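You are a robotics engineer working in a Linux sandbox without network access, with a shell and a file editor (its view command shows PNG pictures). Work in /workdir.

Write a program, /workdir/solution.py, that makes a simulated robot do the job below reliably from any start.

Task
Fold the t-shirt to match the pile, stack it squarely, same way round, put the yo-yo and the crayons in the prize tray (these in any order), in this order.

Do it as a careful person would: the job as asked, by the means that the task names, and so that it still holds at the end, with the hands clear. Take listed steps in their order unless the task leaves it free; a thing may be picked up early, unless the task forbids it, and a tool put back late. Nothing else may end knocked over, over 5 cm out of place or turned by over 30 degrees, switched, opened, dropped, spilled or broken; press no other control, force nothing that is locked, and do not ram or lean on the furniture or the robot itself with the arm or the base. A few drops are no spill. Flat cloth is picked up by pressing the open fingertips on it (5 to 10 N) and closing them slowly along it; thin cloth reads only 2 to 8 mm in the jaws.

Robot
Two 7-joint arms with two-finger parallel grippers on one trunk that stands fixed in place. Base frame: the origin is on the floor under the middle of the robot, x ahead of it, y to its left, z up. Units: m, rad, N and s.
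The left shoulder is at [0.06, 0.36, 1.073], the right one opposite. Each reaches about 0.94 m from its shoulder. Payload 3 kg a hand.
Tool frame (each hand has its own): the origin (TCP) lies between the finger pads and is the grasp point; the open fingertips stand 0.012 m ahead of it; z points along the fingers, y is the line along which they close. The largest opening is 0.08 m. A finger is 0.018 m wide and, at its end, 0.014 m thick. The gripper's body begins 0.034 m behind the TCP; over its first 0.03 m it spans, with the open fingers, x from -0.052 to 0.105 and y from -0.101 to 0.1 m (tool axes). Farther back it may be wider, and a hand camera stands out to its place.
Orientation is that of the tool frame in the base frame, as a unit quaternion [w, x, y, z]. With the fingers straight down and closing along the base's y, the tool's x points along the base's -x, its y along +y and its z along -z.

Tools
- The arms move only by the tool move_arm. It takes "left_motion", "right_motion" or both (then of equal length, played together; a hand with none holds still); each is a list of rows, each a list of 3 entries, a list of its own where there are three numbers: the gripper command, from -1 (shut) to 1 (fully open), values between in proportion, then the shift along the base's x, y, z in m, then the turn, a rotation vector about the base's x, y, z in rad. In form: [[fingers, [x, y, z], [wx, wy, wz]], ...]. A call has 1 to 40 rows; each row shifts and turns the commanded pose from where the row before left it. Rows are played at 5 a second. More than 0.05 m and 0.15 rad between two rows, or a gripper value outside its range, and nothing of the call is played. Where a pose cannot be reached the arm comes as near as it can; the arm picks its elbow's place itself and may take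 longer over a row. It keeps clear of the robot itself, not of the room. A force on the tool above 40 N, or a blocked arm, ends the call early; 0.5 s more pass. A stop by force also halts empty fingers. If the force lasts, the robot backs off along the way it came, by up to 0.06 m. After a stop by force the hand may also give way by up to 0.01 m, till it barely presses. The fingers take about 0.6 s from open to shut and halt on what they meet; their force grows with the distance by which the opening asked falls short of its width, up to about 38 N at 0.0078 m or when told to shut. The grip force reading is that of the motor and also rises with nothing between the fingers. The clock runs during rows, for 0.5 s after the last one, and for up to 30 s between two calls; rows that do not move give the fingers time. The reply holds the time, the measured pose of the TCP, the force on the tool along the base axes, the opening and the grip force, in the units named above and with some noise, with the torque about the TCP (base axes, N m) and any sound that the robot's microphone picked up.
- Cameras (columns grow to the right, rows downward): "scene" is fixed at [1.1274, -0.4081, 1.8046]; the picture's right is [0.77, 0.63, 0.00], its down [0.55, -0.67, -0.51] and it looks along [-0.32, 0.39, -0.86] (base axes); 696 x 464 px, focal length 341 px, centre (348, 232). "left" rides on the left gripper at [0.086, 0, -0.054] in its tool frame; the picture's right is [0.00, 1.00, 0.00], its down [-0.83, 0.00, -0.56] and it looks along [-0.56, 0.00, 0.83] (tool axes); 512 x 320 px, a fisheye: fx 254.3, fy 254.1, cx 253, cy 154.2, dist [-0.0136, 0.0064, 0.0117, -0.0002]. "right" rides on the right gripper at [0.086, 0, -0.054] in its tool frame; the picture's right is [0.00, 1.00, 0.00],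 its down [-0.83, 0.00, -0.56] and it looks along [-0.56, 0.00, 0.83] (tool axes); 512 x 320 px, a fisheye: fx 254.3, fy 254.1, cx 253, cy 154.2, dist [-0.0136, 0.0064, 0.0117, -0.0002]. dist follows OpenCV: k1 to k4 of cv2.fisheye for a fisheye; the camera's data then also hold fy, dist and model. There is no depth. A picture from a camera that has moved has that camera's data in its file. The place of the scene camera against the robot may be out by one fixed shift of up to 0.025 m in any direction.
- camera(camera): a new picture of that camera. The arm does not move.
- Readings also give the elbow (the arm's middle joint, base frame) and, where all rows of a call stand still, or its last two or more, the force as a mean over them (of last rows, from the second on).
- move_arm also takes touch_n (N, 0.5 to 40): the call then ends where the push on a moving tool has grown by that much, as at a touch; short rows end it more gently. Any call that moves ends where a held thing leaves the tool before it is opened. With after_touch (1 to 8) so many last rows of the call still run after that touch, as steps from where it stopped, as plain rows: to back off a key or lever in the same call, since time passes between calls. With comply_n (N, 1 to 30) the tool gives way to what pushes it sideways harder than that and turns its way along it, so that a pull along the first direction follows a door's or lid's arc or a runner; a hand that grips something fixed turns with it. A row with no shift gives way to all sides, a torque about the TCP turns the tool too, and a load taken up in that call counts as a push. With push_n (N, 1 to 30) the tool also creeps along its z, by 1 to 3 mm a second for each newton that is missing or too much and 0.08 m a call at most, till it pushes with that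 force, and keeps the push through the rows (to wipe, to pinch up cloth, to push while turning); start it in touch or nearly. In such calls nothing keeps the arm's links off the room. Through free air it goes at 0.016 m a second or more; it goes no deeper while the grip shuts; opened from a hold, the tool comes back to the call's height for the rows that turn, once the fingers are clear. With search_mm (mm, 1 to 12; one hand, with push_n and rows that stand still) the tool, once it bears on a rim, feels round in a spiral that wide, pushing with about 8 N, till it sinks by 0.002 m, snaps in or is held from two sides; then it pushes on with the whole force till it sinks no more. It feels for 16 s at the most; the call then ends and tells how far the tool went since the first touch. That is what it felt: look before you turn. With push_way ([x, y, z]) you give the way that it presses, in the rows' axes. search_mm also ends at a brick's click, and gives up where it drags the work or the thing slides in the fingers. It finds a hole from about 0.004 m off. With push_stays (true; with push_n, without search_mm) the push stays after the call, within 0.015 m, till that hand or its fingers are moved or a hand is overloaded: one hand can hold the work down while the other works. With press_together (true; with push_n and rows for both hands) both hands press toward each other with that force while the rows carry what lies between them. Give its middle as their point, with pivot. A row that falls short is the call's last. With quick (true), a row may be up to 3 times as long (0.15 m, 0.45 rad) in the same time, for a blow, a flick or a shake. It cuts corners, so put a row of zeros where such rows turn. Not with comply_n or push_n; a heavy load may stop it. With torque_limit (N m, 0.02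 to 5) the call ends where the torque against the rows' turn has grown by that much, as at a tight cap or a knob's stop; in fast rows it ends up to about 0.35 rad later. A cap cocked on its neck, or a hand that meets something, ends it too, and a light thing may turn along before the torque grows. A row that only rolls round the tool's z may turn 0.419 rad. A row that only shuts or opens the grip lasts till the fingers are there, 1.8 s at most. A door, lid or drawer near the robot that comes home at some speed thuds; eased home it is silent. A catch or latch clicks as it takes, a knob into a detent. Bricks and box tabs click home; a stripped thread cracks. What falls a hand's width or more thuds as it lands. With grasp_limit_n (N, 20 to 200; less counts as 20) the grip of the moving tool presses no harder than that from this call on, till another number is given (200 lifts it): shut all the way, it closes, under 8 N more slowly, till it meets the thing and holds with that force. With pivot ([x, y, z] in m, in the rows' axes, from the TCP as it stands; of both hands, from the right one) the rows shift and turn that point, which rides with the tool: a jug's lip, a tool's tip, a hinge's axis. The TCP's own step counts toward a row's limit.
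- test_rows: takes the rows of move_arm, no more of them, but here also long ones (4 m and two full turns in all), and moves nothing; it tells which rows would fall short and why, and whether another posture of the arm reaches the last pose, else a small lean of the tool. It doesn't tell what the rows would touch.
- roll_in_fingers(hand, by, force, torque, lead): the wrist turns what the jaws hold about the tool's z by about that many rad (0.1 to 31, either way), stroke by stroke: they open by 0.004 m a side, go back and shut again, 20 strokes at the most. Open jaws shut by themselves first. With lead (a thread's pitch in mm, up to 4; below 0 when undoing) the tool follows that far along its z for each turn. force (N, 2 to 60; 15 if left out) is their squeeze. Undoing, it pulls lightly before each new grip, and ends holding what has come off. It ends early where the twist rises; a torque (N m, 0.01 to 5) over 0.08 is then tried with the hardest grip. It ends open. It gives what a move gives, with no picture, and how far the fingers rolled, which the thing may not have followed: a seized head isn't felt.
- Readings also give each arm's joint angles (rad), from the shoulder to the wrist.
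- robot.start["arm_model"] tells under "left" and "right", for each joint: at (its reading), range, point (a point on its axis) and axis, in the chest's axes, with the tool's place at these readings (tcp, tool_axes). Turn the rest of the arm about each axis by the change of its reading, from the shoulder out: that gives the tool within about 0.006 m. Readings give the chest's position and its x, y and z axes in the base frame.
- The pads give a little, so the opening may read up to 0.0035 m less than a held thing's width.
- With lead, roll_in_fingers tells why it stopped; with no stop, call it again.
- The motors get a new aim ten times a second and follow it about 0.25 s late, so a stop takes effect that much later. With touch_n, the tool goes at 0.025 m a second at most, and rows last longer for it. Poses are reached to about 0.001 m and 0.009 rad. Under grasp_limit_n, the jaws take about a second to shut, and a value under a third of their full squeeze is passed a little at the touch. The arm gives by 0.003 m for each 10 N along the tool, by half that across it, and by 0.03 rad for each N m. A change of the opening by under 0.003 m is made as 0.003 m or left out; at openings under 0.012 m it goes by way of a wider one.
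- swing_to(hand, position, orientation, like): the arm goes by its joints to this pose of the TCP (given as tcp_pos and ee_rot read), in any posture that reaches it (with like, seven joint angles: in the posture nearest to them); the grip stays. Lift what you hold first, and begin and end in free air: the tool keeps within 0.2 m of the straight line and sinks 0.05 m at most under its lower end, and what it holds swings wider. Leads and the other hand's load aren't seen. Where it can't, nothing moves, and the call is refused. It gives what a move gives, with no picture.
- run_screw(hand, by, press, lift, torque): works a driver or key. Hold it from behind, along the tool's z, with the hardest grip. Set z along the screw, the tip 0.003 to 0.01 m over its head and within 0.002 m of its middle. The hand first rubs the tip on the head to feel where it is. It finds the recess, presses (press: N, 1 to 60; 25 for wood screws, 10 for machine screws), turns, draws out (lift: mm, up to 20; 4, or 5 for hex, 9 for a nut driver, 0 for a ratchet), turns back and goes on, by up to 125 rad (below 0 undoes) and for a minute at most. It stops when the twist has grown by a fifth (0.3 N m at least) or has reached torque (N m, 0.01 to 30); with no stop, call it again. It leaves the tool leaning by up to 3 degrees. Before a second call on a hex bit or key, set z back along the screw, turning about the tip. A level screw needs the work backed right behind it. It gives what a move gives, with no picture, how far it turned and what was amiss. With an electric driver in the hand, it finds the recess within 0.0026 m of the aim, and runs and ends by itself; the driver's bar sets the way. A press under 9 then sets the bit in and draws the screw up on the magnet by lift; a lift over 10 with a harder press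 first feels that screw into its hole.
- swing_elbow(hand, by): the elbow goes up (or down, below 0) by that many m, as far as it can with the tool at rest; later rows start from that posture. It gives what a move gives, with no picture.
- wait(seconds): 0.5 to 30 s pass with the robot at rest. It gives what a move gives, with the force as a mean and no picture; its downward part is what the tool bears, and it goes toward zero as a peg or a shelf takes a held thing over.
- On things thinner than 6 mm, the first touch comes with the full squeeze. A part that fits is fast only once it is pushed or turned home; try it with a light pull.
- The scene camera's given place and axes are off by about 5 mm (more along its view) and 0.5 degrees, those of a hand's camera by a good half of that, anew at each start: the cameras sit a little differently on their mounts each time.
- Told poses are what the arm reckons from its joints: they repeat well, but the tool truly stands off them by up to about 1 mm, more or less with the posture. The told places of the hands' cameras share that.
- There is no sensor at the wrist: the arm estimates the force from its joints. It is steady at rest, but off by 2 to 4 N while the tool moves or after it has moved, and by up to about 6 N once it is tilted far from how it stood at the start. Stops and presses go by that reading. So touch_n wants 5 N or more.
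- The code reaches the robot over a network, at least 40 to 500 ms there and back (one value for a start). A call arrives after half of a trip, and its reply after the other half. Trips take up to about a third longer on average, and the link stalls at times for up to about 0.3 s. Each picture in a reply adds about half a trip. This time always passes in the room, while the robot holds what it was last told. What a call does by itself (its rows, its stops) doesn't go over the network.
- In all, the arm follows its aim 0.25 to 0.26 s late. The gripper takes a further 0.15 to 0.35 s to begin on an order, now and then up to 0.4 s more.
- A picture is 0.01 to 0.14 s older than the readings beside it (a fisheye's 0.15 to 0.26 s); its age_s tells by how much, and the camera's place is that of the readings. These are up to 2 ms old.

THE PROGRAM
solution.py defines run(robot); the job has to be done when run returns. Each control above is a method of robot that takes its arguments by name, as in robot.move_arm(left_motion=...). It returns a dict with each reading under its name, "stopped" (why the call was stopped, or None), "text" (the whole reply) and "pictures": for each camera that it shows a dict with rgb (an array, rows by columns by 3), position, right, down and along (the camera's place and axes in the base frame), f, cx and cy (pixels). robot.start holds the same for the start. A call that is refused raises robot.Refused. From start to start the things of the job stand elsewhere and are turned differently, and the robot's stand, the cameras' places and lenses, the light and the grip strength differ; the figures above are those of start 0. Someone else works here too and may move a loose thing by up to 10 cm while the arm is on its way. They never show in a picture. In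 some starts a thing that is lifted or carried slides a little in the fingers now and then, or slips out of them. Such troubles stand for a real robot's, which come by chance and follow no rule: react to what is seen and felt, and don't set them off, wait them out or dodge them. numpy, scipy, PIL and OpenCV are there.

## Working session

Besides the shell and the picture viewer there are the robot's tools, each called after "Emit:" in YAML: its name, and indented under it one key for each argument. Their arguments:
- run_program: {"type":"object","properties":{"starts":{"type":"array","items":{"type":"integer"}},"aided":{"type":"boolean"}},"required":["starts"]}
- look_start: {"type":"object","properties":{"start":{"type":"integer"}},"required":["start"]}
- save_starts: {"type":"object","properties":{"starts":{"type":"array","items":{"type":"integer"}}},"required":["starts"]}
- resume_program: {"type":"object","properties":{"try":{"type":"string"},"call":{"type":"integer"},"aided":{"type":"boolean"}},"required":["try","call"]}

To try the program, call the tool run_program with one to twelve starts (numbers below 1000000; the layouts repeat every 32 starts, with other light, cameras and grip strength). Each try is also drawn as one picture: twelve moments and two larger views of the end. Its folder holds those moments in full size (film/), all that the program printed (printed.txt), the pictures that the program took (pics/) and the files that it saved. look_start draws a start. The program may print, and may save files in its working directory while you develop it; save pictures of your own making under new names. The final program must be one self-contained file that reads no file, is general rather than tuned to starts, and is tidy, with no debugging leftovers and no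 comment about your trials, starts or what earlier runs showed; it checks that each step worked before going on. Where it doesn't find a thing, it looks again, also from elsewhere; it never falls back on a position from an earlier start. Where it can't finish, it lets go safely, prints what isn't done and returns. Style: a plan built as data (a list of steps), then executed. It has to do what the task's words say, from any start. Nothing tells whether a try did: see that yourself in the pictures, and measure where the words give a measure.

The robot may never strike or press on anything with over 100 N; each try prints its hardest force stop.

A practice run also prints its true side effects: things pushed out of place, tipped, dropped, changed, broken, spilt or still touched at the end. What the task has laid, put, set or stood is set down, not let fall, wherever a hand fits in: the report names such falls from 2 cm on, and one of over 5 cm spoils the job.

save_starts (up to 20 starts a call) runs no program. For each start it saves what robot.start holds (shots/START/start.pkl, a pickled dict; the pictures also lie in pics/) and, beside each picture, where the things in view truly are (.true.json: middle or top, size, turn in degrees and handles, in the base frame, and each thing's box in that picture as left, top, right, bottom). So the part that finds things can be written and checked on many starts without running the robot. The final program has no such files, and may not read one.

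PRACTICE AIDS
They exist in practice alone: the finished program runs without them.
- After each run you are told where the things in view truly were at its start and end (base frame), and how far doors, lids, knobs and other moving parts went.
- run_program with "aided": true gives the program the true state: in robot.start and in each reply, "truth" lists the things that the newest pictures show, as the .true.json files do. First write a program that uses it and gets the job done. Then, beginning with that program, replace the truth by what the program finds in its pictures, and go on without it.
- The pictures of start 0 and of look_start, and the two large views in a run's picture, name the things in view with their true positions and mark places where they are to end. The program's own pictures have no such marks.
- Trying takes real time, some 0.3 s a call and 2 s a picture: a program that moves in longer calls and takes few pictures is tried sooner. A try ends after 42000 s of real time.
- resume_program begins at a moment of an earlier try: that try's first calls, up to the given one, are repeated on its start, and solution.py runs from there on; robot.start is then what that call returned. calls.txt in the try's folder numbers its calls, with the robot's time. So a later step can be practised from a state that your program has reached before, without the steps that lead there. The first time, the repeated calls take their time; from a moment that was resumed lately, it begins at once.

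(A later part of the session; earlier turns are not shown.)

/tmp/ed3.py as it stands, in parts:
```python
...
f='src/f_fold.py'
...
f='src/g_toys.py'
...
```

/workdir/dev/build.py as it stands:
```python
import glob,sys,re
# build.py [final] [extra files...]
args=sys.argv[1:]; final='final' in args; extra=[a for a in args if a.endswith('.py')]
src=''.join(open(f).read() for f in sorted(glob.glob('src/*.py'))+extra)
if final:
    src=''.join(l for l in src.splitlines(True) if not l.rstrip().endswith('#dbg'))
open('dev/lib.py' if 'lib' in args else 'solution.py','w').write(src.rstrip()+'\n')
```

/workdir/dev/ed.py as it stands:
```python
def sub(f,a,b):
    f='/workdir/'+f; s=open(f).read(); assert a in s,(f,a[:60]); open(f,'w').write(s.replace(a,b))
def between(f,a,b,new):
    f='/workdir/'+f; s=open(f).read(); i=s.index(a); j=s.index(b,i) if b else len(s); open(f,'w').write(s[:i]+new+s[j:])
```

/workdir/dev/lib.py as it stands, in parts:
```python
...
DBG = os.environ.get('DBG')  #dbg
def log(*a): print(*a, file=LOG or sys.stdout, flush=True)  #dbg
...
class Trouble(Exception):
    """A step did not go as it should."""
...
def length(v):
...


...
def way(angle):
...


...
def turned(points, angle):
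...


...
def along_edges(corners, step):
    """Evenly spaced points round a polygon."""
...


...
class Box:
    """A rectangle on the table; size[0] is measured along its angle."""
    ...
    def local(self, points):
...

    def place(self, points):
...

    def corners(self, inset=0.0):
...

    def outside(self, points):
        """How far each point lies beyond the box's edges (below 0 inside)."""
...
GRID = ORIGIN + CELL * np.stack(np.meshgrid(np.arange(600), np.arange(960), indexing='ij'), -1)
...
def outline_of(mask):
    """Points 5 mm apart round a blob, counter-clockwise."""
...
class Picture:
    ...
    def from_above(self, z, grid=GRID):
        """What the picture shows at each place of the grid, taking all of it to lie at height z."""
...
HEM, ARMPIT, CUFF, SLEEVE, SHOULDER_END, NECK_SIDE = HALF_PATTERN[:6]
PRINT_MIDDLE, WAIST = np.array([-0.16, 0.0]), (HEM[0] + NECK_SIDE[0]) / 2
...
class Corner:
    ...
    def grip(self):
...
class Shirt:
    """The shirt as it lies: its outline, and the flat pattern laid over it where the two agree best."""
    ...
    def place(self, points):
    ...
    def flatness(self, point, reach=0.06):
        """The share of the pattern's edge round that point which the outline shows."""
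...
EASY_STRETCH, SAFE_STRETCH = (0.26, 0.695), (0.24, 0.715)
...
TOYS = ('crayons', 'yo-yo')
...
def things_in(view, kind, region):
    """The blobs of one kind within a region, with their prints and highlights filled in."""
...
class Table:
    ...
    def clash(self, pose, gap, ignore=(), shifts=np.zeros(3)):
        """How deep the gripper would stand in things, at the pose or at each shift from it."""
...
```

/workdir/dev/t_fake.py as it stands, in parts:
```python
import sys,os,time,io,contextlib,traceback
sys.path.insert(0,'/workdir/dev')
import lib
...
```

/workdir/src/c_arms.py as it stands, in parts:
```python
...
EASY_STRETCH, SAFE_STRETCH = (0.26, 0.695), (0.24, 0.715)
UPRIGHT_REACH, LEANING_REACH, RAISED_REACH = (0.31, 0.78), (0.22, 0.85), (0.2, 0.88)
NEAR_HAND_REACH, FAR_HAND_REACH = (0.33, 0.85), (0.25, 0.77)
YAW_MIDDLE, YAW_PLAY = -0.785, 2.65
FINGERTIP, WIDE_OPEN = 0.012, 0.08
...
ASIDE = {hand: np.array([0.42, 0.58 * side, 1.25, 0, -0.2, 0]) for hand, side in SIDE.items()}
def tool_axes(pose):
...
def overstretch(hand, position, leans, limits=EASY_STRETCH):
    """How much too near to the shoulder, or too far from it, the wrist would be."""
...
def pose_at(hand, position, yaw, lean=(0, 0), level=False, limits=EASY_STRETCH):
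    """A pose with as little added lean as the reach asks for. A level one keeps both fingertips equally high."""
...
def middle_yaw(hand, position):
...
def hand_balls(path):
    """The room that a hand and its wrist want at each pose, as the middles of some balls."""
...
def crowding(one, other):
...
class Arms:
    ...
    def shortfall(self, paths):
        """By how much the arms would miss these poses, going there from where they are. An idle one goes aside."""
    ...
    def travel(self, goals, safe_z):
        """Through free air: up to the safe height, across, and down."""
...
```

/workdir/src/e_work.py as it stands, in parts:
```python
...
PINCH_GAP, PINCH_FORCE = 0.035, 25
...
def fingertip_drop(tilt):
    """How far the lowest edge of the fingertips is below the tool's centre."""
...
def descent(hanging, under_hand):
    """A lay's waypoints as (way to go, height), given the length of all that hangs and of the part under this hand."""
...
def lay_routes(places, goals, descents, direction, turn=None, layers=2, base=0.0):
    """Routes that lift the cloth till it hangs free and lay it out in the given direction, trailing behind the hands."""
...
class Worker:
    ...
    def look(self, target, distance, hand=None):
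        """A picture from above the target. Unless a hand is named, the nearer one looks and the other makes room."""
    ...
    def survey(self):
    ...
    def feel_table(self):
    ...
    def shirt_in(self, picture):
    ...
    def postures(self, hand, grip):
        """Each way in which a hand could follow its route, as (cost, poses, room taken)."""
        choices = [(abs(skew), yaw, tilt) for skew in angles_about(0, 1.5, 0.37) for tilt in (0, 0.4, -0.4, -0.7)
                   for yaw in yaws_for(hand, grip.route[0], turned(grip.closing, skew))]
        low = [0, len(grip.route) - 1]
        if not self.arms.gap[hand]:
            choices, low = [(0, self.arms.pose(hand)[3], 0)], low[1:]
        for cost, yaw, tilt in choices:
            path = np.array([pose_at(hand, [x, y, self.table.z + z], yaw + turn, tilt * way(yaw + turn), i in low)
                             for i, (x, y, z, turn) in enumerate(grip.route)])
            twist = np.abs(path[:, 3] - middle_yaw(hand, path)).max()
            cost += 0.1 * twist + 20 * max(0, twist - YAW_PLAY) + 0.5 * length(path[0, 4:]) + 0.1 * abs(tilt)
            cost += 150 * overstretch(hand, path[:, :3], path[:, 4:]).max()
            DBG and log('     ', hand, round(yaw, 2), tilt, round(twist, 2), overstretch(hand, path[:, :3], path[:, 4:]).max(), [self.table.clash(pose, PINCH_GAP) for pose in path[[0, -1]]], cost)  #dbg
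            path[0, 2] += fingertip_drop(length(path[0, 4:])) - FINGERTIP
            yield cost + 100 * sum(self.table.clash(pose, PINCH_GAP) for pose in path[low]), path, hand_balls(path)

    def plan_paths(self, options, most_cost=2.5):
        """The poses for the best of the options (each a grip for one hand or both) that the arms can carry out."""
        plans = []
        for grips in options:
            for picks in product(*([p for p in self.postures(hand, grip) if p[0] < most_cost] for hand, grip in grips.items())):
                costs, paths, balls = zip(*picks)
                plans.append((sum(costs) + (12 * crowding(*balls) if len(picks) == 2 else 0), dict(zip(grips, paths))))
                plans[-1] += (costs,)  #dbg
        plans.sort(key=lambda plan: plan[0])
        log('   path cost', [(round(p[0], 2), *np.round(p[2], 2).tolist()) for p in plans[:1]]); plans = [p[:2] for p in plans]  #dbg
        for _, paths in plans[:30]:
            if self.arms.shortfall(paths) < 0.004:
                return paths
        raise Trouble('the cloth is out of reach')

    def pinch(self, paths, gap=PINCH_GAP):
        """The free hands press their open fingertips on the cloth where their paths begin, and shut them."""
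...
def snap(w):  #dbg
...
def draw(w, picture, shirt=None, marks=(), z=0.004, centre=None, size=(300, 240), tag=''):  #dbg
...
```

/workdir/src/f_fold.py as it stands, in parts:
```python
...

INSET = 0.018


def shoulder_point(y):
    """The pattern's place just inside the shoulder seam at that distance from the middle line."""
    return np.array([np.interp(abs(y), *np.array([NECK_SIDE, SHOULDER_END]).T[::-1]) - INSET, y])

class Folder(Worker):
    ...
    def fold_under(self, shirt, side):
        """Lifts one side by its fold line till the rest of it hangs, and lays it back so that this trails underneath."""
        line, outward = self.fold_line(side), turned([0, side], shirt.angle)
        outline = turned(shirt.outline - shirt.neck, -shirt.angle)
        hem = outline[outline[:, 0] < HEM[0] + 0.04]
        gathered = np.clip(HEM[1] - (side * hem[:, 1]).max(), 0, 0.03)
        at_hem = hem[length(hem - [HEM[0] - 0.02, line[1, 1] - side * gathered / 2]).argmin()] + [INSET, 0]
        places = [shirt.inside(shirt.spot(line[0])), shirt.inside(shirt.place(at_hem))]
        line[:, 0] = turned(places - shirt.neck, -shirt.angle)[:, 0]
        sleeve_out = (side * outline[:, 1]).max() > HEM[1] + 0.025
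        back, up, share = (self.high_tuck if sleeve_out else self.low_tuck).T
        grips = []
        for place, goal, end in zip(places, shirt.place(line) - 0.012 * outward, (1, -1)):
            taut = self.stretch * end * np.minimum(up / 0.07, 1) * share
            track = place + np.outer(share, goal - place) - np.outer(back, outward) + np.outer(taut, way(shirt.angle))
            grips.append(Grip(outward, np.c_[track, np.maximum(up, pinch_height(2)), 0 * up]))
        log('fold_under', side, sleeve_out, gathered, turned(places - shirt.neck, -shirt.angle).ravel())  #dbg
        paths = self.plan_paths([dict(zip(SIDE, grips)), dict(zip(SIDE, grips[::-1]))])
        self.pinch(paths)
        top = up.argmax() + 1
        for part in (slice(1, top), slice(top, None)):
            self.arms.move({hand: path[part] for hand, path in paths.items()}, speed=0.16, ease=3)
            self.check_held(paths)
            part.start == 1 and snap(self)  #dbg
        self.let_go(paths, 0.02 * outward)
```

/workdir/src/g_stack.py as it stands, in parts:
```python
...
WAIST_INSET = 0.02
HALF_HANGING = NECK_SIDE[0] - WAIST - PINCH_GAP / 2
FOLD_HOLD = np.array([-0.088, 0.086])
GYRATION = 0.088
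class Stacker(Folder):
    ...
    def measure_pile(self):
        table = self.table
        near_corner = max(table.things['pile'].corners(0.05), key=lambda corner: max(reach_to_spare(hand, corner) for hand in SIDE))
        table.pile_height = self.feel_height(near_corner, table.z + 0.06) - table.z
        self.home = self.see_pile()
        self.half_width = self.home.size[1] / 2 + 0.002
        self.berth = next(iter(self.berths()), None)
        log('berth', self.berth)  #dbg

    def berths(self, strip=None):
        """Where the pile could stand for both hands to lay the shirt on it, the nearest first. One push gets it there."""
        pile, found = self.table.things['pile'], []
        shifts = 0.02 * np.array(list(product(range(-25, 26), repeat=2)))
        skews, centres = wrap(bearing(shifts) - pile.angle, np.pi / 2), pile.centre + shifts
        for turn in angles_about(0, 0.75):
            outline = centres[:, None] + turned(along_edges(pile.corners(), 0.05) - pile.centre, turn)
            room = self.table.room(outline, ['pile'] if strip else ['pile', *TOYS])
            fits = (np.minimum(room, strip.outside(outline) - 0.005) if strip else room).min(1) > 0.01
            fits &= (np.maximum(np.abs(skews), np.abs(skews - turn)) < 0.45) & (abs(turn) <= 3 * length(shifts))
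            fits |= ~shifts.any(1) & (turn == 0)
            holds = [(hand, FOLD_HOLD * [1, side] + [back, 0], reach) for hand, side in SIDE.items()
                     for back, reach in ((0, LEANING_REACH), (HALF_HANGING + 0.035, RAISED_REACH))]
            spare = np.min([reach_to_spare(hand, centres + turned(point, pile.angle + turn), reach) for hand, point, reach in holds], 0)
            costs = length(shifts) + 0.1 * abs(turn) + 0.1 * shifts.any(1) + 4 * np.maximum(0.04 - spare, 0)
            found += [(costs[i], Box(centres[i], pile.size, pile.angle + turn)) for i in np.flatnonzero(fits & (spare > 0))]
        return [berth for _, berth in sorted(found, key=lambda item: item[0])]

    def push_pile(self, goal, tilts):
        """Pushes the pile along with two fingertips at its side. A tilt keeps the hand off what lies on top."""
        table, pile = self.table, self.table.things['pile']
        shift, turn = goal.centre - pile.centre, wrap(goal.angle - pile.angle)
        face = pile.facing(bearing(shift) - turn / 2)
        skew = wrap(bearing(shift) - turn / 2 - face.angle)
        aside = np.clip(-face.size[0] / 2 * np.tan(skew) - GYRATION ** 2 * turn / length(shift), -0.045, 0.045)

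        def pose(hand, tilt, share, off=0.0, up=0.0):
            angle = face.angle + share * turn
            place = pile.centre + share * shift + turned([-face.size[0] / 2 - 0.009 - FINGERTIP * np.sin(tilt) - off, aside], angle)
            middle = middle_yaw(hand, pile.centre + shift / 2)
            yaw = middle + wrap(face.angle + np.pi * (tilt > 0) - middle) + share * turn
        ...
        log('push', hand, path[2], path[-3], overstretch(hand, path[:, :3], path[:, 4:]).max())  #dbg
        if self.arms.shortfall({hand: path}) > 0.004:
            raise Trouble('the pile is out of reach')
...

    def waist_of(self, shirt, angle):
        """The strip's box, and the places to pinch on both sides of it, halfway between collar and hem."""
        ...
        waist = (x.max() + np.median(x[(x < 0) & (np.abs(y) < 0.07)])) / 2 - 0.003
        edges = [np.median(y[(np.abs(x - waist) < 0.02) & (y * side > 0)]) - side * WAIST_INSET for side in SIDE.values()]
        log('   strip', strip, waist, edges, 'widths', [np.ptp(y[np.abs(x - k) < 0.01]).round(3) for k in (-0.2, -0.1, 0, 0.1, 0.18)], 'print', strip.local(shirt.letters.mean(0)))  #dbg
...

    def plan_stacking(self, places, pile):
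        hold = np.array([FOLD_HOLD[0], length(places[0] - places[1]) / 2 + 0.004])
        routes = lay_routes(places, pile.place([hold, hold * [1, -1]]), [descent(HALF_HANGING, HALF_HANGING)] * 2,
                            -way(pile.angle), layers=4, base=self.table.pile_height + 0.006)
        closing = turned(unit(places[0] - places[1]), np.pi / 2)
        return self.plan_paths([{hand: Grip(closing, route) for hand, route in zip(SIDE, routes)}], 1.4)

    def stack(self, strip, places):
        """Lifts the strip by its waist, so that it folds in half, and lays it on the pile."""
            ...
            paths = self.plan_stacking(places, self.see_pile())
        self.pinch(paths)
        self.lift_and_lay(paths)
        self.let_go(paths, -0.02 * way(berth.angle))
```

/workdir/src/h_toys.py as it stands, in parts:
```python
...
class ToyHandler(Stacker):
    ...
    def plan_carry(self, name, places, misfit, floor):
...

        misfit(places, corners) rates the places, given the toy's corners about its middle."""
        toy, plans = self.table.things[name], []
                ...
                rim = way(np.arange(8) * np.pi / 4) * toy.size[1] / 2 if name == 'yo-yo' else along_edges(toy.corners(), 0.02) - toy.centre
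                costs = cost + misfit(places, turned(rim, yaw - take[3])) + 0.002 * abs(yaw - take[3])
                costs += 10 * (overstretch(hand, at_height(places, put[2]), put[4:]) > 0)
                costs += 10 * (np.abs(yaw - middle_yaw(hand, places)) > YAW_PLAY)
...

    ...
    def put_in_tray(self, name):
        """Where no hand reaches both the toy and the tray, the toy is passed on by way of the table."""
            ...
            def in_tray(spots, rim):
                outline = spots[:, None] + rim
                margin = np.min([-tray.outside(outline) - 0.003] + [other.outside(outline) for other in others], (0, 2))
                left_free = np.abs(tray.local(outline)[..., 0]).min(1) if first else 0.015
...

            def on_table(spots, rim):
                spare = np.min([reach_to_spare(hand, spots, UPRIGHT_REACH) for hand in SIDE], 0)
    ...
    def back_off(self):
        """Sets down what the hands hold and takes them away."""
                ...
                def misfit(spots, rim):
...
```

View /workdir/tmp/m.png

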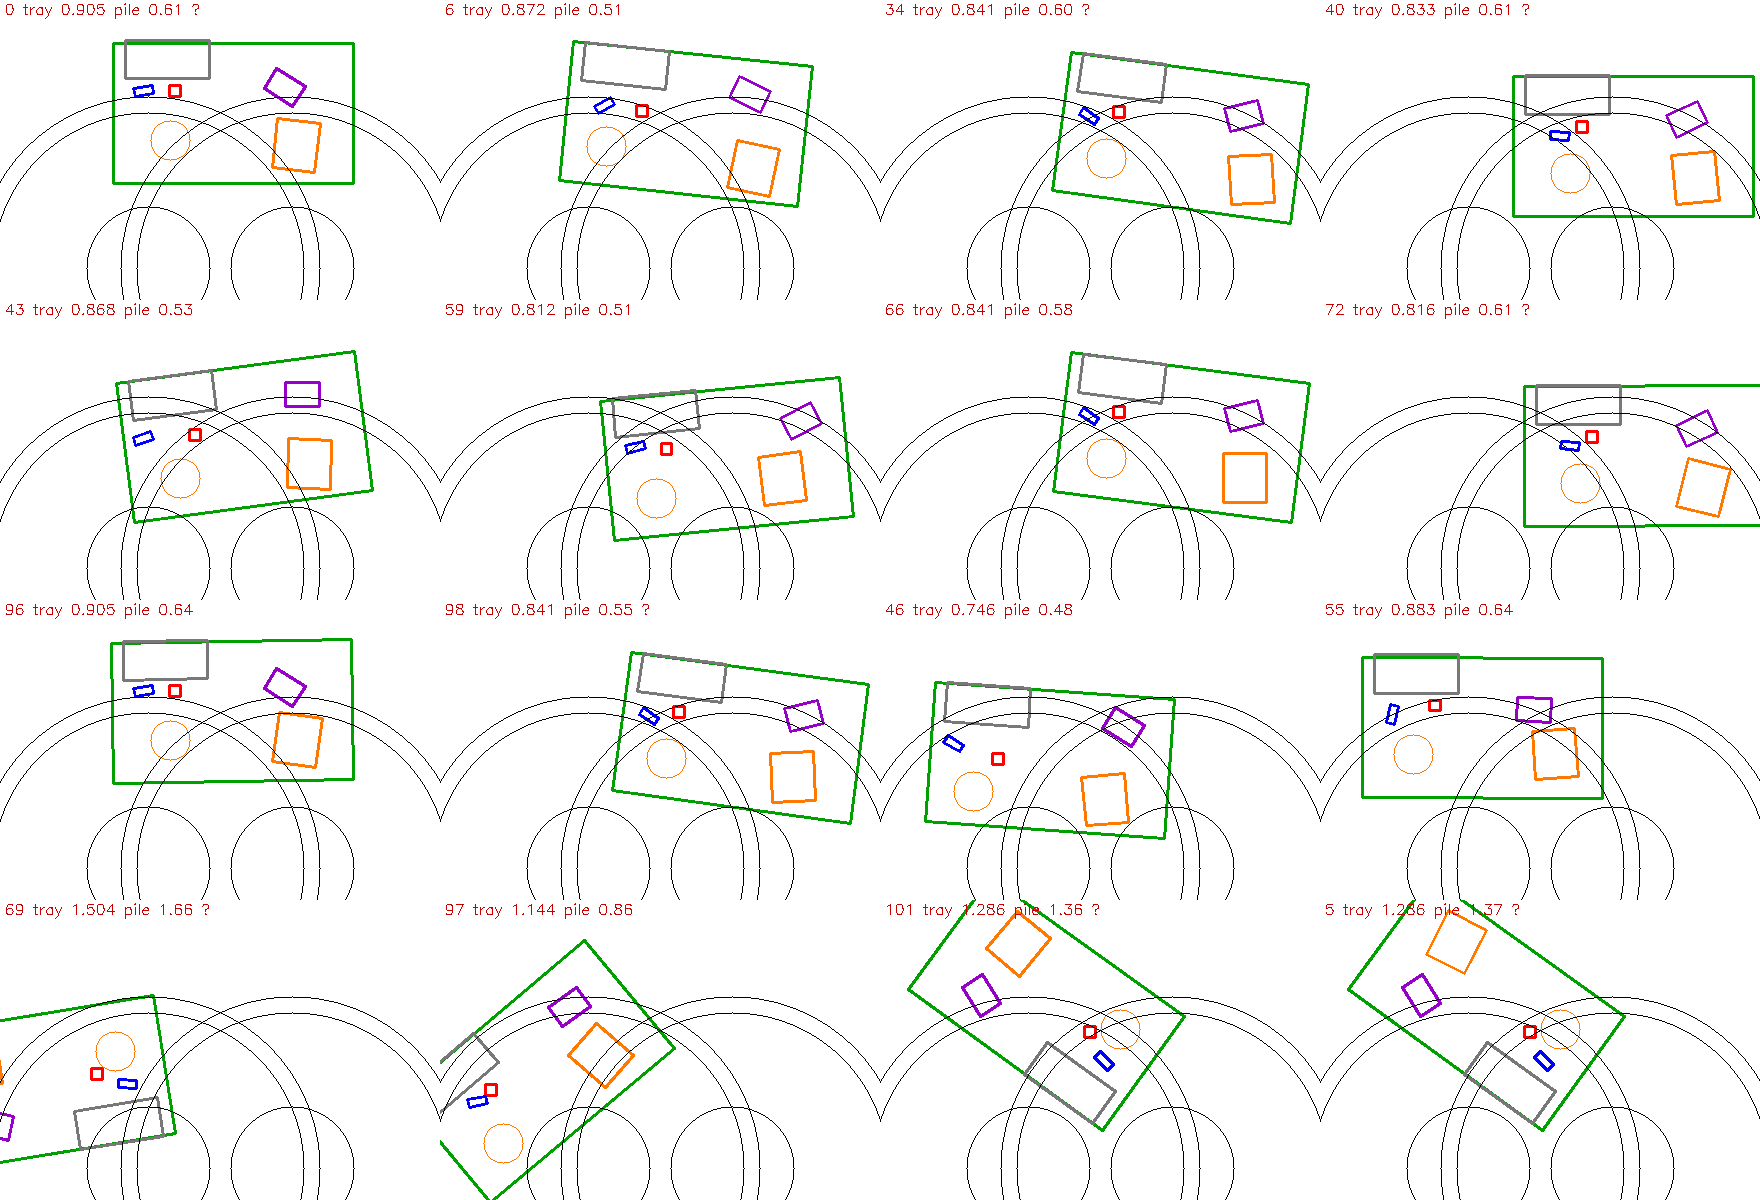

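```bash
cd /workdir
cat > /tmp/p.py <<'E'
import sys; sys.path.insert(0,'/workdir/dev')
from ed import *
sub('src/e_work.py',"""                plans.append((sum(costs) + (12 * crowding(*balls) if len(picks) == 2 else 0), dict(zip(grips, paths))))
""","""                paths, cost = dict(zip(grips, paths)), sum(costs)
                if len(picks) == 2:
                    crossed = (paths['right'] - paths['left'])[:, 1].max()
                    cost += 12 * crowding(*balls) + 20 * max(0, crossed - 0.07)
                plans.append((cost, paths))
""")
sub('src/e_work.py',"""        for _, paths in plans[:30]:
            if self.arms.shortfall(paths) < 0.004:""","""        for cost, paths in plans[:30]:
            if cost < 2 * most_cost and self.arms.shortfall(paths) < 0.004:""")
sub('src/f_fold.py',"INSET = 0.018\n","""INSET = 0.018
# Folding a side under, per waypoint: how far inward and how high the hands go, and their share of the way to the fold line.
SLEEVE_TUCK = np.array([[0, 0, 0], [0.015, 0.06, 0.3], [0.08, 0.145, 0.7], [0.19, 0.178, 1],
                        [0.125, 0.138, 1], [0.095, 0.072, 1], [0, 0.022, 1]])
SIDE_TUCK = np.array([[0, 0, 0], [0.015, 0.06, 0.4], [0.06, 0.11, 0.8], [0.13, 0.115, 1], [0, 0.022, 1]])
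""")
sub('src/f_fold.py',"back, up, share = (self.high_tuck if sleeve_out else self.low_tuck).T","back, up, share = (SLEEVE_TUCK if sleeve_out else SIDE_TUCK).T\n        back = np.r_[back[:-1], -self.over]")
sub('src/f_fold.py',"self.stretch * end","0.01 * end")
sub('src/g_stack.py',"side * WAIST_INSET","side * self.inset")
sub('src/g_stack.py',"FOLD_HOLD = np.array([-0.088, 0.086])","FOLD_HOLD = np.array([-0.108, 0.062])")
between('src/g_stack.py',"        hold = np.array([FOLD_HOLD[0]","        closing =","""        more = (self.waist_gap - PINCH_GAP) / 2
        hold = np.array([FOLD_HOLD[0] + 0.7 * more, length(places[0] - places[1]) / 2 + 0.004])
        routes = lay_routes(places, pile.place([hold, hold * [1, -1]]), [descent(HALF_HANGING + 0.01 - more, HALF_HANGING + 0.01 - more)] * 2,
                            -way(pile.angle), layers=self.layers, base=self.table.pile_height + 0.006)
""")
sub('src/g_stack.py',"        self.pinch(paths)\n","        self.pinch(paths, self.waist_gap)\n")
sub('src/g_stack.py',"self.half_width = self.home.size[1] / 2 + 0.002","self.half_width = self.home.size[1] / 2 + 0.004")
sub('src/c_arms.py',"(0.2, 0.88)","(0.2, 0.89)")
# toys: fingers count toward the outline
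sub('src/h_toys.py',"""                costs = cost + misfit(places, turned(rim, yaw - take[3])) + 0.002 * abs(yaw - take[3])
""","""                fingers = Box(np.zeros(2), np.array([0.022, toy.size[1] + 0.04]), yaw).corners()
                costs = cost + misfit(places, np.vstack([turned(rim, yaw - take[3]), fingers])) + 0.002 * abs(yaw - take[3])
""")
sub('src/h_toys.py',"given the toy's corners about its middle","given the outline of the toy and the fingers about its middle")
sub('src/h_toys.py',"misfit(places, corners)","misfit(places, rim)")
between('src/h_toys.py',"                margin = np.min([-tray","            def on_table","""                margins = [tray.size[i] / 2 - 0.005 - np.abs(tray.local(outline)[..., i]).max(1) for i in (0, 1)]
                margins = np.array(margins + [other.outside(outline).min(1) for other in others])
                hogging = np.maximum(0.032 - np.abs(tray.local(spots)[:, 0]), 0) * first
                return (10 * np.maximum(0.003 - margins, 0) + np.maximum(0.011 - margins, 0)).sum(0) + 2 * hogging

""")
E
python3 /tmp/p.py
cat > dev/e10.py <<'E'


def run(robot):
    try: main(robot)
    except Trouble as e: print('trouble', e); log('trouble', e)
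def retry(w, f, n=3):
    for i in range(n):
        try: return f()
        except Trouble as e:
            log('trouble', e); w.back_off()
            if i == n - 1: raise
STARTS = {24: (.03, .04, 2, .01), 32: (.03, .06, 3, .02), 9: (.03, .06, 1, 0), 19: (.042, .035, 1, .02),
          25: (.042, .05, 3, .01), 56: (.042, .05, 1, 0), 22: (.042, .065, 3, .02), 50: (.042, .065, 1, .01),
          30: (.052, .04, 1, .01), 17: (.052, .06, 3, 0), 20: (.052, .06, 1, .02), 49: (.042, .05, 2, .01)}
def main(robot):
    st = int(os.getcwd().split('start')[-1])
    w = ToyHandler(robot); w.inset, w.waist_gap, w.layers, w.over = STARTS.get(st, STARTS[49])
    w.survey(); w.feel_table(); w.measure_pile()
    retry(w, w.clear_work_area, 4)
    see = w.see_shirt
    def see2():
        s = see()
        if time.time() - w.arms.t0 > 3900: raise Trouble('budget')
        return s
    w.see_shirt = see2
    s = retry(w, w.lay_flat, 2)
    first = min((1, -1), key=lambda side: s.flatness(SLEEVE * [1, side], 0.1))
    for side in (first, -first):
        w.fold_under(s, side); guess = (s.neck, s.angle); old = Shirt.guesses; Shirt.guesses = lambda self: [guess]
        s = w.shirt_in(w.look(s.place([WAIST, 0]), 0.45)); Shirt.guesses = old
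    w.stack(*w.waist_of(s, s.angle))
    def show():
        p = w.table.things['pile']; pic = w.look(p.centre, 0.4); z = w.table.pile_height + 0.012
        o = p.local(outline_of(things_in(pic.from_above(w.table.z + z), 'cloth', p.outside(GRID) < 0.12)[0]))
        draw(w, pic, None, along_edges(p.corners(), 0.008), z, p.centre, (180, 144)); snap(w)
        log('final', p.size, o.min(0), o.max(0), 'widths', np.array([np.ptp(o[np.abs(o[:, 0] - k) < 0.008, 1]) for k in (-0.08, -0.04, 0, 0.04, 0.07)]))
    show()
    if w.table.things['pile'] is not w.home: w.push_pile(w.home, (0.5,)); show()
    w.table.pile_height += 0.035; del w.table.things['shirt']
    for name in TOYS: retry(w, lambda: w.put_in_tray(name), 4)
    w.arms.travel(ASIDE, w.table.z + 0.2)
E
python3 dev/build.py lib dev/e10.py; OMP_NUM_THREADS=1 python3 dev/t_fake.py 24 32 9 19 25 56 22 50 30 17 20 49
```

```text
24 19s sim367 yl17 diag flat side strip turned cl17 cr21 yl17 yr21 toys2 off[-0.002  0.004] 
32 16s sim329 yl17 diag flat side strip turned cl17 cr21 yl17 yr21 toys2 off[0.006 0.005] 
9 11s sim187 yl17 diag flat side strip toys0 off[0.095 0.371] trouble the pile is out of reach
19 20s sim405 cl17 yl17 diag flat side strip turned cl17 cr21 yl17 yr21 toys2 off[-0.003  0.004] 
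25 19s sim358 cl17 yr17 diag flat side strip turned cl17 cr21 yr21 toys2 off[0.002 0.004] 
56 18s sim367 yl17 diag flat side strip turned cl17 cr21 yl17 yr21 toys2 off[0.001 0.004] 
22 20s sim361 cl17 yr17 diag flat side strip turned cl17 cr21 yr21 toys2 off[0.006 0.002] 
50 16s sim348 yr17 diag flat side strip turned cl17 cr21 yr21 toys2 off[0.008 0.003] 
30 18s sim368 yl17 diag flat side strip turned cl17 cr21 yl17 yr21 toys2 off[-0.001  0.004] 
17 14s sim207 cl17 yl17 diag flat side strip toys0 off[0.024 0.412] trouble the pile is out of reach
20 20s sim364 cl17 yr17 diag flat side strip turned cl17 cr21 yr21 toys2 off[0.006 0.003] 
49 17s sim350 cl17 yr17 diag flat side strip turned cr21 yr21 toys2 off[0.002 0.004] 
```

```bash
cd /workdir; tail -n 6 tmp/f_start9/log.txt tmp/f_start17/log.txt | cut -c1-250; for s in 24 25 30 20; do grep -A3 "  strip" tmp/f_start$s/log.txt | tail -3| cut -c1-200; done
```

```text
==> tmp/f_start9/log.txt <==
 82 let_go     t=183.1 r=11 l [ 0.674  0.197  0.819 -1.622  0.    -0.   ] F[0.0, 0.0, 0.0] w23.0 q[-0.1 -0.3 -0.   2.4 -0.   1.  -0.1] r [ 0.66  -0.208  0.819  1.519 -0.    -0.   ] F[0.0, 0.0, 0.0] w23.0 q[ 0.5  0.1  0.1  1.8 -0.   1.2  0.6]  
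 83 travel     t=187.4 r=11 l [ 0.42  0.58  1.25  0.   -0.2   0.  ] F[0.0, 0.0, 0.0] w23.0 q[-0.1 -0.3 -0.   2.4 -0.   1.  -0.1] r [ 0.606 -0.01   1.116  0.    -0.369 -0.   ] F[0.0, 0.0, 0.0] w80.0 q[ 0.5  0.1  0.1  1.8 -0.   1.2  0.6]  
 84 p019_right
   strip Box(centre=array([ 0.549, -0.016]), size=array([0.47 , 0.228]), angle=np.float64(-1.6313088383718835)) -0.002083413296766504 [np.float64(0.07782349582050069), np.float64(-0.07797664935422051)] widths [np.float64(0.208), np.float64(0.211), np
   path cost [(np.float64(3.27), 0.42, 0.97)]
trouble the pile is out of reach

==> tmp/f_start17/log.txt <==
 90 let_go     t=202.6 r=13 l [ 0.696  0.2    0.804 -1.704 -0.    -0.   ] F[0.0, 0.0, 0.0] w23.0 q[ 0.  -0.4  0.   2.4  0.   1.1  0. ] r [ 0.649 -0.203  0.804  1.438 -0.    -0.   ] F[0.0, 0.0, 0.0] w23.0 q[ 0.4  0.2  0.   1.9 -0.   1.   0.5]  
 91 travel     t=206.9 r=13 r [ 0.42 -0.58  1.25 -0.   -0.2   0.  ] F[0.0, 0.0, 0.0] w23.0 q[ 0.4  0.2  0.   1.9 -0.   1.   0.5] l [ 0.613  0.004  1.101 -0.    -0.369 -0.   ] F[0.0, 0.0, 0.0] w80.0 q[ 0.  -0.4  0.   2.4  0.   1.1  0. ]  
 92 p020_left
   strip Box(centre=array([ 0.552, -0.002]), size=array([0.471, 0.228]), angle=np.float64(-1.6943404548806076)) -0.0021833288113188827 [np.float64(0.05332768002747474), np.float64(-0.05251742300113737)] widths [np.float64(0.195), np.float64(0.203), n
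   path cost [(np.float64(3.8), 0.19, 0.57)]
trouble the pile is out of reach
   path cost [(np.float64(0.83), 0.43, 0.41)]
 83 test [array([-3.253, -0.398,  0.045]), array([-0.112,  0.398, -0.045])] every row is in reach
berth Box(centre=array([ 0.457, -0.384]), size=array([0.25 , 0.223]), angle=np.float64(0.0))
   path cost [(np.float64(1.46), 0.43, 0.74)]
 93 test [array([-3.251, -0.398,  0.044]), array([0.26 , 0.387, 0.103])] every row is in reach
berth Box(centre=array([ 0.478, -0.339]), size=array([0.254, 0.223]), angle=np.float64(-0.10379244242809404))
   path cost [(np.float64(1.61), 0.42, 0.77)]
 83 test [array([-3.231, -0.398,  0.036]), array([0.281, 0.384, 0.111])] every row is in reach
berth Box(centre=array([ 0.415, -0.399]), size=array([0.254, 0.224]), angle=np.float64(0.028972777419402712))
   path cost [(np.float64(1.18), 0.42, 0.39)]
 93 test [array([-3.214, -0.399,  0.029]), array([-0.072,  0.399, -0.029])] every row is in reach
berth Box(centre=array([ 0.407, -0.433]), size=array([0.254, 0.223]), angle=np.float64(0.2291990735452157))
```

```bash
cd /workdir; sed -i 's/if cost < 2 \* most_cost and/if cost < 6 and/' src/e_work.py; python3 dev/build.py lib dev/e10.py; OMP_NUM_THREADS=1 python3 dev/t_fake.py 9 17;  for s in 9 17; do grep -A12 "  strip" tmp/f_start$s/log.txt | grep -E "cost|test|lift|berth"| cut -c1-260; done; python3 dev/build.py dev/e10.py
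```

```text
9 17s sim332 yl17 diag flat side strip turned cl17 cr21 yl17 yr21 toys2 off[0.006 0.004] 
17 20s sim354 cl17 yl17 diag flat side strip turned cl17 cr21 yl17 yr21 toys2 off[0.005 0.003] 
   path cost [(np.float64(3.27), 0.42, 0.97)]
 85 test [array([-3.202, -0.399,  0.024]), array([-0.801,  0.   , -0.   ])] every row is in reach
berth Box(centre=array([ 0.409, -0.371]), size=array([0.253, 0.224]), angle=np.float64(-0.13640245050195077))
 89 lift_and_l t=202.4 r=11 l [ 0.564 -0.31   1.034 -1.707 -0.006 -0.46 ] F[0.0, 0.0, 0.0] w3.0 q[-0.1 -0.3 -0.   2.4 -0.   1.  -0.1] r [ 0.542 -0.472  1.034  0.694  0.    -0.   ] F[0.0, 0.0, 0.0] w3.0 q[ 0.5  0.1  0.1  1.8 -0.   1.2  0.6]  
 91 lift_and_l t=207.3 r=11 l [ 0.322 -0.277  0.816 -1.707 -0.054 -0.396] F[0.0, 0.0, 0.0] w3.0 q[-0.1 -0.3 -0.   2.4 -0.   1.  -0.1] r [ 0.299 -0.439  0.816  0.694 -0.492 -0.41 ] F[0.0, 0.0, 0.0] w3.0 q[ 0.5  0.1  0.1  1.8 -0.   1.2  0.6]  
   path cost [(np.float64(3.8), 0.19, 0.57)]
 93 test [array([-3.265, -0.   ,  0.   ]), array([-0.494,  0.   , -0.   ])] every row is in reach
berth Box(centre=array([ 0.416, -0.39 ]), size=array([0.253, 0.223]), angle=np.float64(-0.29145674917243536))
 97 lift_and_l t=222.3 r=13 l [ 0.572 -0.377  1.018 -1.862  0.416 -0.6  ] F[0.0, 0.0, 0.0] w3.0 q[ 0.  -0.4  0.   2.4  0.   1.1  0. ] r [ 0.539 -0.486  1.018  0.909  0.    -0.   ] F[0.0, 0.0, 0.0] w3.0 q[ 0.4  0.2  0.   1.9 -0.   1.   0.5]  
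 99 lift_and_l t=227.2 r=13 l [ 0.338 -0.307  0.801 -1.862  0.    -0.   ] F[0.0, 0.0, 0.0] w3.0 q[ 0.  -0.4  0.   2.4  0.   1.1  0. ] r [ 0.305 -0.416  0.801  0.909 -0.418 -0.537] F[0.0, 0.0, 0.0] w3.0 q[ 0.4  0.2  0.   1.9 -0.   1.   0.5]  
```

```bash
cd /workdir; cat > /tmp/p.py <<'E'
import sys; sys.path.insert(0,'/workdir/dev')
from ed import *
between('src/e_work.py',"        low = [0, len(grip.route) - 1]","    def plan_paths","""        free = self.arms.gap[hand] > 0
        for cost, yaw, tilt in choices if free else [(0, self.arms.pose(hand)[3], 0)]:
            path = np.array([pose_at(hand, [x, y, self.table.z + z], yaw + turn, tilt * way(yaw + turn), free and i == 0)
                             for i, (x, y, z, turn) in enumerate(grip.route)])
            twist, slope = np.abs(path[:, 3] - middle_yaw(hand, path)).max(), abs(tool_axes(path[-1])[2, 1])
            cost += 0.1 * twist + 20 * max(0, twist - YAW_PLAY) + 0.5 * length(path[0, 4:]) + 0.1 * abs(tilt) + slope
            cost += 150 * overstretch(hand, path[:, :3], path[:, 4:]).max()
            DBG and log('     ', hand, round(yaw, 2), tilt, round(twist, 2), overstretch(hand, path[:, :3], path[:, 4:]).max(), [self.table.clash(pose, PINCH_GAP) for pose in path[[0, -1]]], cost)  #dbg
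            path[0, 2] += fingertip_drop(length(path[0, 4:])) - FINGERTIP
            path[-1, 2] += max(0.026 * slope, 0.1 * slope - 0.02)
            yield cost + 100 * sum(self.table.clash(pose, PINCH_GAP) for pose in path[[0, -1]]), path, hand_balls(path)

""")
sub('src/g_stack.py',"((0, LEANING_REACH), (HALF","((0, STACKING_REACH), (HALF")
sub('src/c_arms.py',"NEAR_HAND_REACH, FAR_HAND_REACH = (0.33, 0.85), (0.25, 0.77)","NEAR_HAND_REACH, FAR_HAND_REACH, STACKING_REACH = (0.33, 0.85), (0.25, 0.77), (0.27, 0.85)")
E
python3 /tmp/p.py; python3 dev/build.py lib dev/e10.py; OMP_NUM_THREADS=1 python3 dev/t_fake.py 24 32 9 19 25 56 22 50 30 17 20 49;  for s in 9 17 30; do grep -A22 "  strip" tmp/f_start$s/log.txt | grep -E "cost|test|lift|berth"| sed 's/F\[[^]]*\]//g; s/q\[[^]]*\]//g'| cut -c1-260; done; python3 dev/build.py dev/e10.py
```

```text
24 17s sim367 yl17 diag flat side strip turned cl17 cr21 yl17 yr21 toys2 off[-0.002  0.004] 
32 17s sim358 yl17 diag flat side strip turned cl17 cr21 yl17 yr21 toys2 off[0.006 0.005] 
9 19s sim379 cl17 yl17 diag flat side strip turned cl17 cr21 yl17 yr21 toys2 off[0.005 0.004] 
19 20s sim405 cl17 yl17 diag flat side strip turned cl17 cr21 yl17 yr21 toys2 off[-0.003  0.004] 
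25 19s sim358 cl17 yr17 diag flat side strip turned cl17 cr21 yr21 toys2 off[0.002 0.004] 
56 18s sim367 yl17 diag flat side strip turned cl17 cr21 yl17 yr21 toys2 off[0.001 0.004] 
22 20s sim361 cl17 yr17 diag flat side strip turned cl17 cr21 yr21 toys2 off[0.008 0.004] 
50 16s sim348 yr17 diag flat side strip turned cl17 cr21 yr21 toys2 off[0.008 0.003] 
30 19s sim371 cl17 yr17 diag flat side strip turned cl17 cr21 yr21 toys2 off[-0.001  0.005] 
17 18s sim364 cl17 yr17 diag flat side strip turned cl17 cr21 yr21 toys2 off[0.005 0.003] 
20 19s sim366 cl17 yr17 diag flat side strip turned cl17 cr21 yr21 toys2 off[0.006 0.004] 
49 18s sim350 cl17 yr17 diag flat side strip turned cr21 yr21 toys2 off[0.002 0.004] 
   path cost [(np.float64(1.16), 0.76, 0.4)]
 93 test [array([-2.831, -0.381, -0.122]), array([-0.06 ,  0.399, -0.024])] every row is in reach
berth Box(centre=array([ 0.469, -0.371]), size=array([0.253, 0.224]), angle=np.float64(0.013597549498049227))
 94 test [array([-0.136,  0.   , -0.   ])] every row is in reach
   path cost [(np.float64(1.16), 0.76, 0.4)]
101 test [array([-2.831, -0.381, -0.122]), array([-0.06 ,  0.399, -0.024])] every row is in reach
105 lift_and_l t=236.6 r=13 l [ 0.61  -0.289  1.034 -1.201  0.177 -0.411]  w3.0  r [ 0.61  -0.454  1.034  1.571 -0.     0.4  ]  w3.0   
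107 lift_and_l t=240.3 r=13 l [ 0.366 -0.289  0.816 -1.201  0.145 -0.373]  w3.0  r [ 0.366 -0.454  0.816  1.571 -0.     0.4  ]  w3.0   
   path cost [(np.float64(1.56), 0.46, 0.6)]
 93 test [array([-3.425, -0.384,  0.112]), array([-0.283,  0.384, -0.112])] every row is in reach
berth Box(centre=array([ 0.496, -0.27 ]), size=array([0.253, 0.223]), angle=np.float64(-0.29145674917243536))
 94 test [array([1.279, 0.   , 0.   ])] every row is in reach
   path cost [(np.float64(1.59), 0.46, 0.62)]
101 test [array([-3.425, -0.384,  0.112]), array([-0.283,  0.384, -0.112])] every row is in reach
105 lift_and_l t=248.8 r=14 l [ 0.651 -0.257  1.018 -1.863  0.057 -0.564]  w3.0  r [ 0.616 -0.374  1.018  1.278  0.115  0.383]  w3.0   
107 lift_and_l t=252.7 r=14 l [ 0.416 -0.187  0.801 -1.863 -0.115 -0.383]  w3.0  r [ 0.381 -0.303  0.806  1.278 -0.091  0.346]  w3.0   
   path cost [(np.float64(1.52), 0.44, 0.6)]
 93 test [array([-3.356, -0.391,  0.085]), array([-0.215,  0.391, -0.085])] every row is in reach
berth Box(centre=array([ 0.475, -0.319]), size=array([0.254, 0.224]), angle=np.float64(-0.12102722258059728))
 94 test [array([1.45, 0.  , 0.  ])] every row is in reach
   path cost [(np.float64(1.52), 0.44, 0.6)]
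102 test [array([-3.356, -0.391,  0.085]), array([-0.215,  0.391, -0.085])] every row is in reach
106 lift_and_l t=246.1 r=14 l [ 0.627 -0.285  1.03  -1.69   0.091 -0.555]  w3.0  r [ 0.613 -0.397  1.03   1.451  0.048  0.397]  w3.0   
108 lift_and_l t=250.0 r=14 l [ 0.374 -0.254  0.802 -1.69  -0.048 -0.397]  w3.0  r [ 0.36  -0.367  0.807  1.451 -0.132  0.401]  w3.0   
```

```bash
cd /workdir; python3 - <<'E'
import sys; sys.path.insert(0,'/workdir/dev')
from ed import *
sub('src/g_stack.py',"        if self.arms.shortfall({hand: path}) > 0.004:","        if overstretch(hand, path[:, :3], path[:, 4:], SAFE_STRETCH).any() or self.arms.shortfall({hand: path}) > 0.004:")
E
grep -h "^push" tmp/f_start{24,32,9,19,25,56,22,50,30,17,20,49}/log.txt | cut -c1-130; python3 dev/build.py dev/e10.py
```

```text
push right [ 0.515 -0.564  0.753  1.571  0.     0.   ] [ 0.495 -0.504  0.753  1.571  0.     0.   ] 0.0
push right [ 0.422 -0.263  0.755  1.571  0.    -0.5  ] [ 0.441 -0.319  0.755  1.571  0.    -0.5  ] 0.0
push right [ 0.241 -0.483  0.756  0.035 -0.3   -0.011] [ 0.31  -0.482  0.756  0.185 -0.295 -0.055] 0.09488684609672493
push right [ 0.569 -0.375  0.756  0.191 -0.491 -0.095] [ 0.513 -0.418  0.756  0.035 -0.5   -0.018] 0.0
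push left [ 0.271 -0.38   0.763 -0.136  0.    -0.   ] [ 0.334 -0.4    0.763  0.014  0.     0.   ] 0.03228847448043726
push right [ 0.605 -0.381  0.765  0.    -0.5   -0.   ] [ 0.546 -0.4    0.765 -0.136 -0.495  0.068] 0.0
push right [ 0.511 -0.638  0.758  1.831 -0.     0.   ] [ 0.471 -0.538  0.758  1.831 -0.     0.   ] 0.0
push left [ 0.383 -0.311  0.76  -4.453  0.128 -0.483] [ 0.421 -0.407  0.76  -4.452  0.129 -0.483] 0.0
push right [ 0.55  -0.584  0.764  1.467  0.     0.   ] [ 0.51  -0.464  0.764  1.467  0.     0.   ] 0.0
push right [ 0.448 -0.213  0.766  1.463 -0.054 -0.497] [ 0.486 -0.328  0.766  1.467 -0.052 -0.497] 0.0
push right [ 0.515 -0.564  0.76   1.571  0.     0.   ] [ 0.495 -0.504  0.76   1.571  0.     0.   ] 0.0
push right [ 0.422 -0.263  0.762  1.571  0.    -0.5  ] [ 0.441 -0.319  0.762  1.571  0.    -0.5  ] 0.0
push right [ 0.498 -0.607  0.766  1.586 -0.     0.   ] [ 0.496 -0.521  0.766  1.736 -0.     0.   ] 0.0
push right [ 0.424 -0.286  0.768  1.733  0.081 -0.493] [ 0.461 -0.36   0.768  1.586  0.007 -0.5  ] 0.0
push right [ 0.563 -0.595  0.76   1.878 -0.     0.   ] [ 0.523 -0.515  0.76   1.878 -0.     0.   ] 0.0
push right [ 0.418 -0.294  0.762  1.88   0.152 -0.476] [ 0.455 -0.369  0.762  1.878  0.151 -0.477] 0.0
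push right [ 0.336 -0.574  0.749  1.45   0.     0.   ] [ 0.416 -0.434  0.749  1.45   0.     0.   ] 0.0
push right [ 0.532 -0.203  0.751  1.451 -0.06  -0.496] [ 0.455 -0.339  0.751  1.45  -0.06  -0.496] 0.0
push right [ 0.349 -0.496  0.748  1.279  0.     0.   ] [ 0.429 -0.376  0.748  1.279  0.     0.   ] 0.021059636641870105
push right [ 0.563 -0.162  0.75   1.278 -0.144 -0.479] [ 0.485 -0.278  0.75   1.279 -0.144 -0.479] 0.0
push right [ 0.479 -0.713  0.765  1.65  -0.     0.   ] [ 0.476 -0.53   0.765  1.8   -0.     0.   ] 0.0
push right [ 0.432 -0.292  0.767  1.796  0.112 -0.487] [ 0.469 -0.466  0.767  1.65   0.04  -0.498] 0.0
push right [ 0.481 -0.762  0.753  1.482  0.     0.   ] [ 0.534 -0.515  0.753  1.932 -0.     0.   ] 0.0
push right [ 0.479 -0.277  0.755  1.925  0.173 -0.469] [ 0.534 -0.519  0.755  1.482 -0.044 -0.498] 0.0
```

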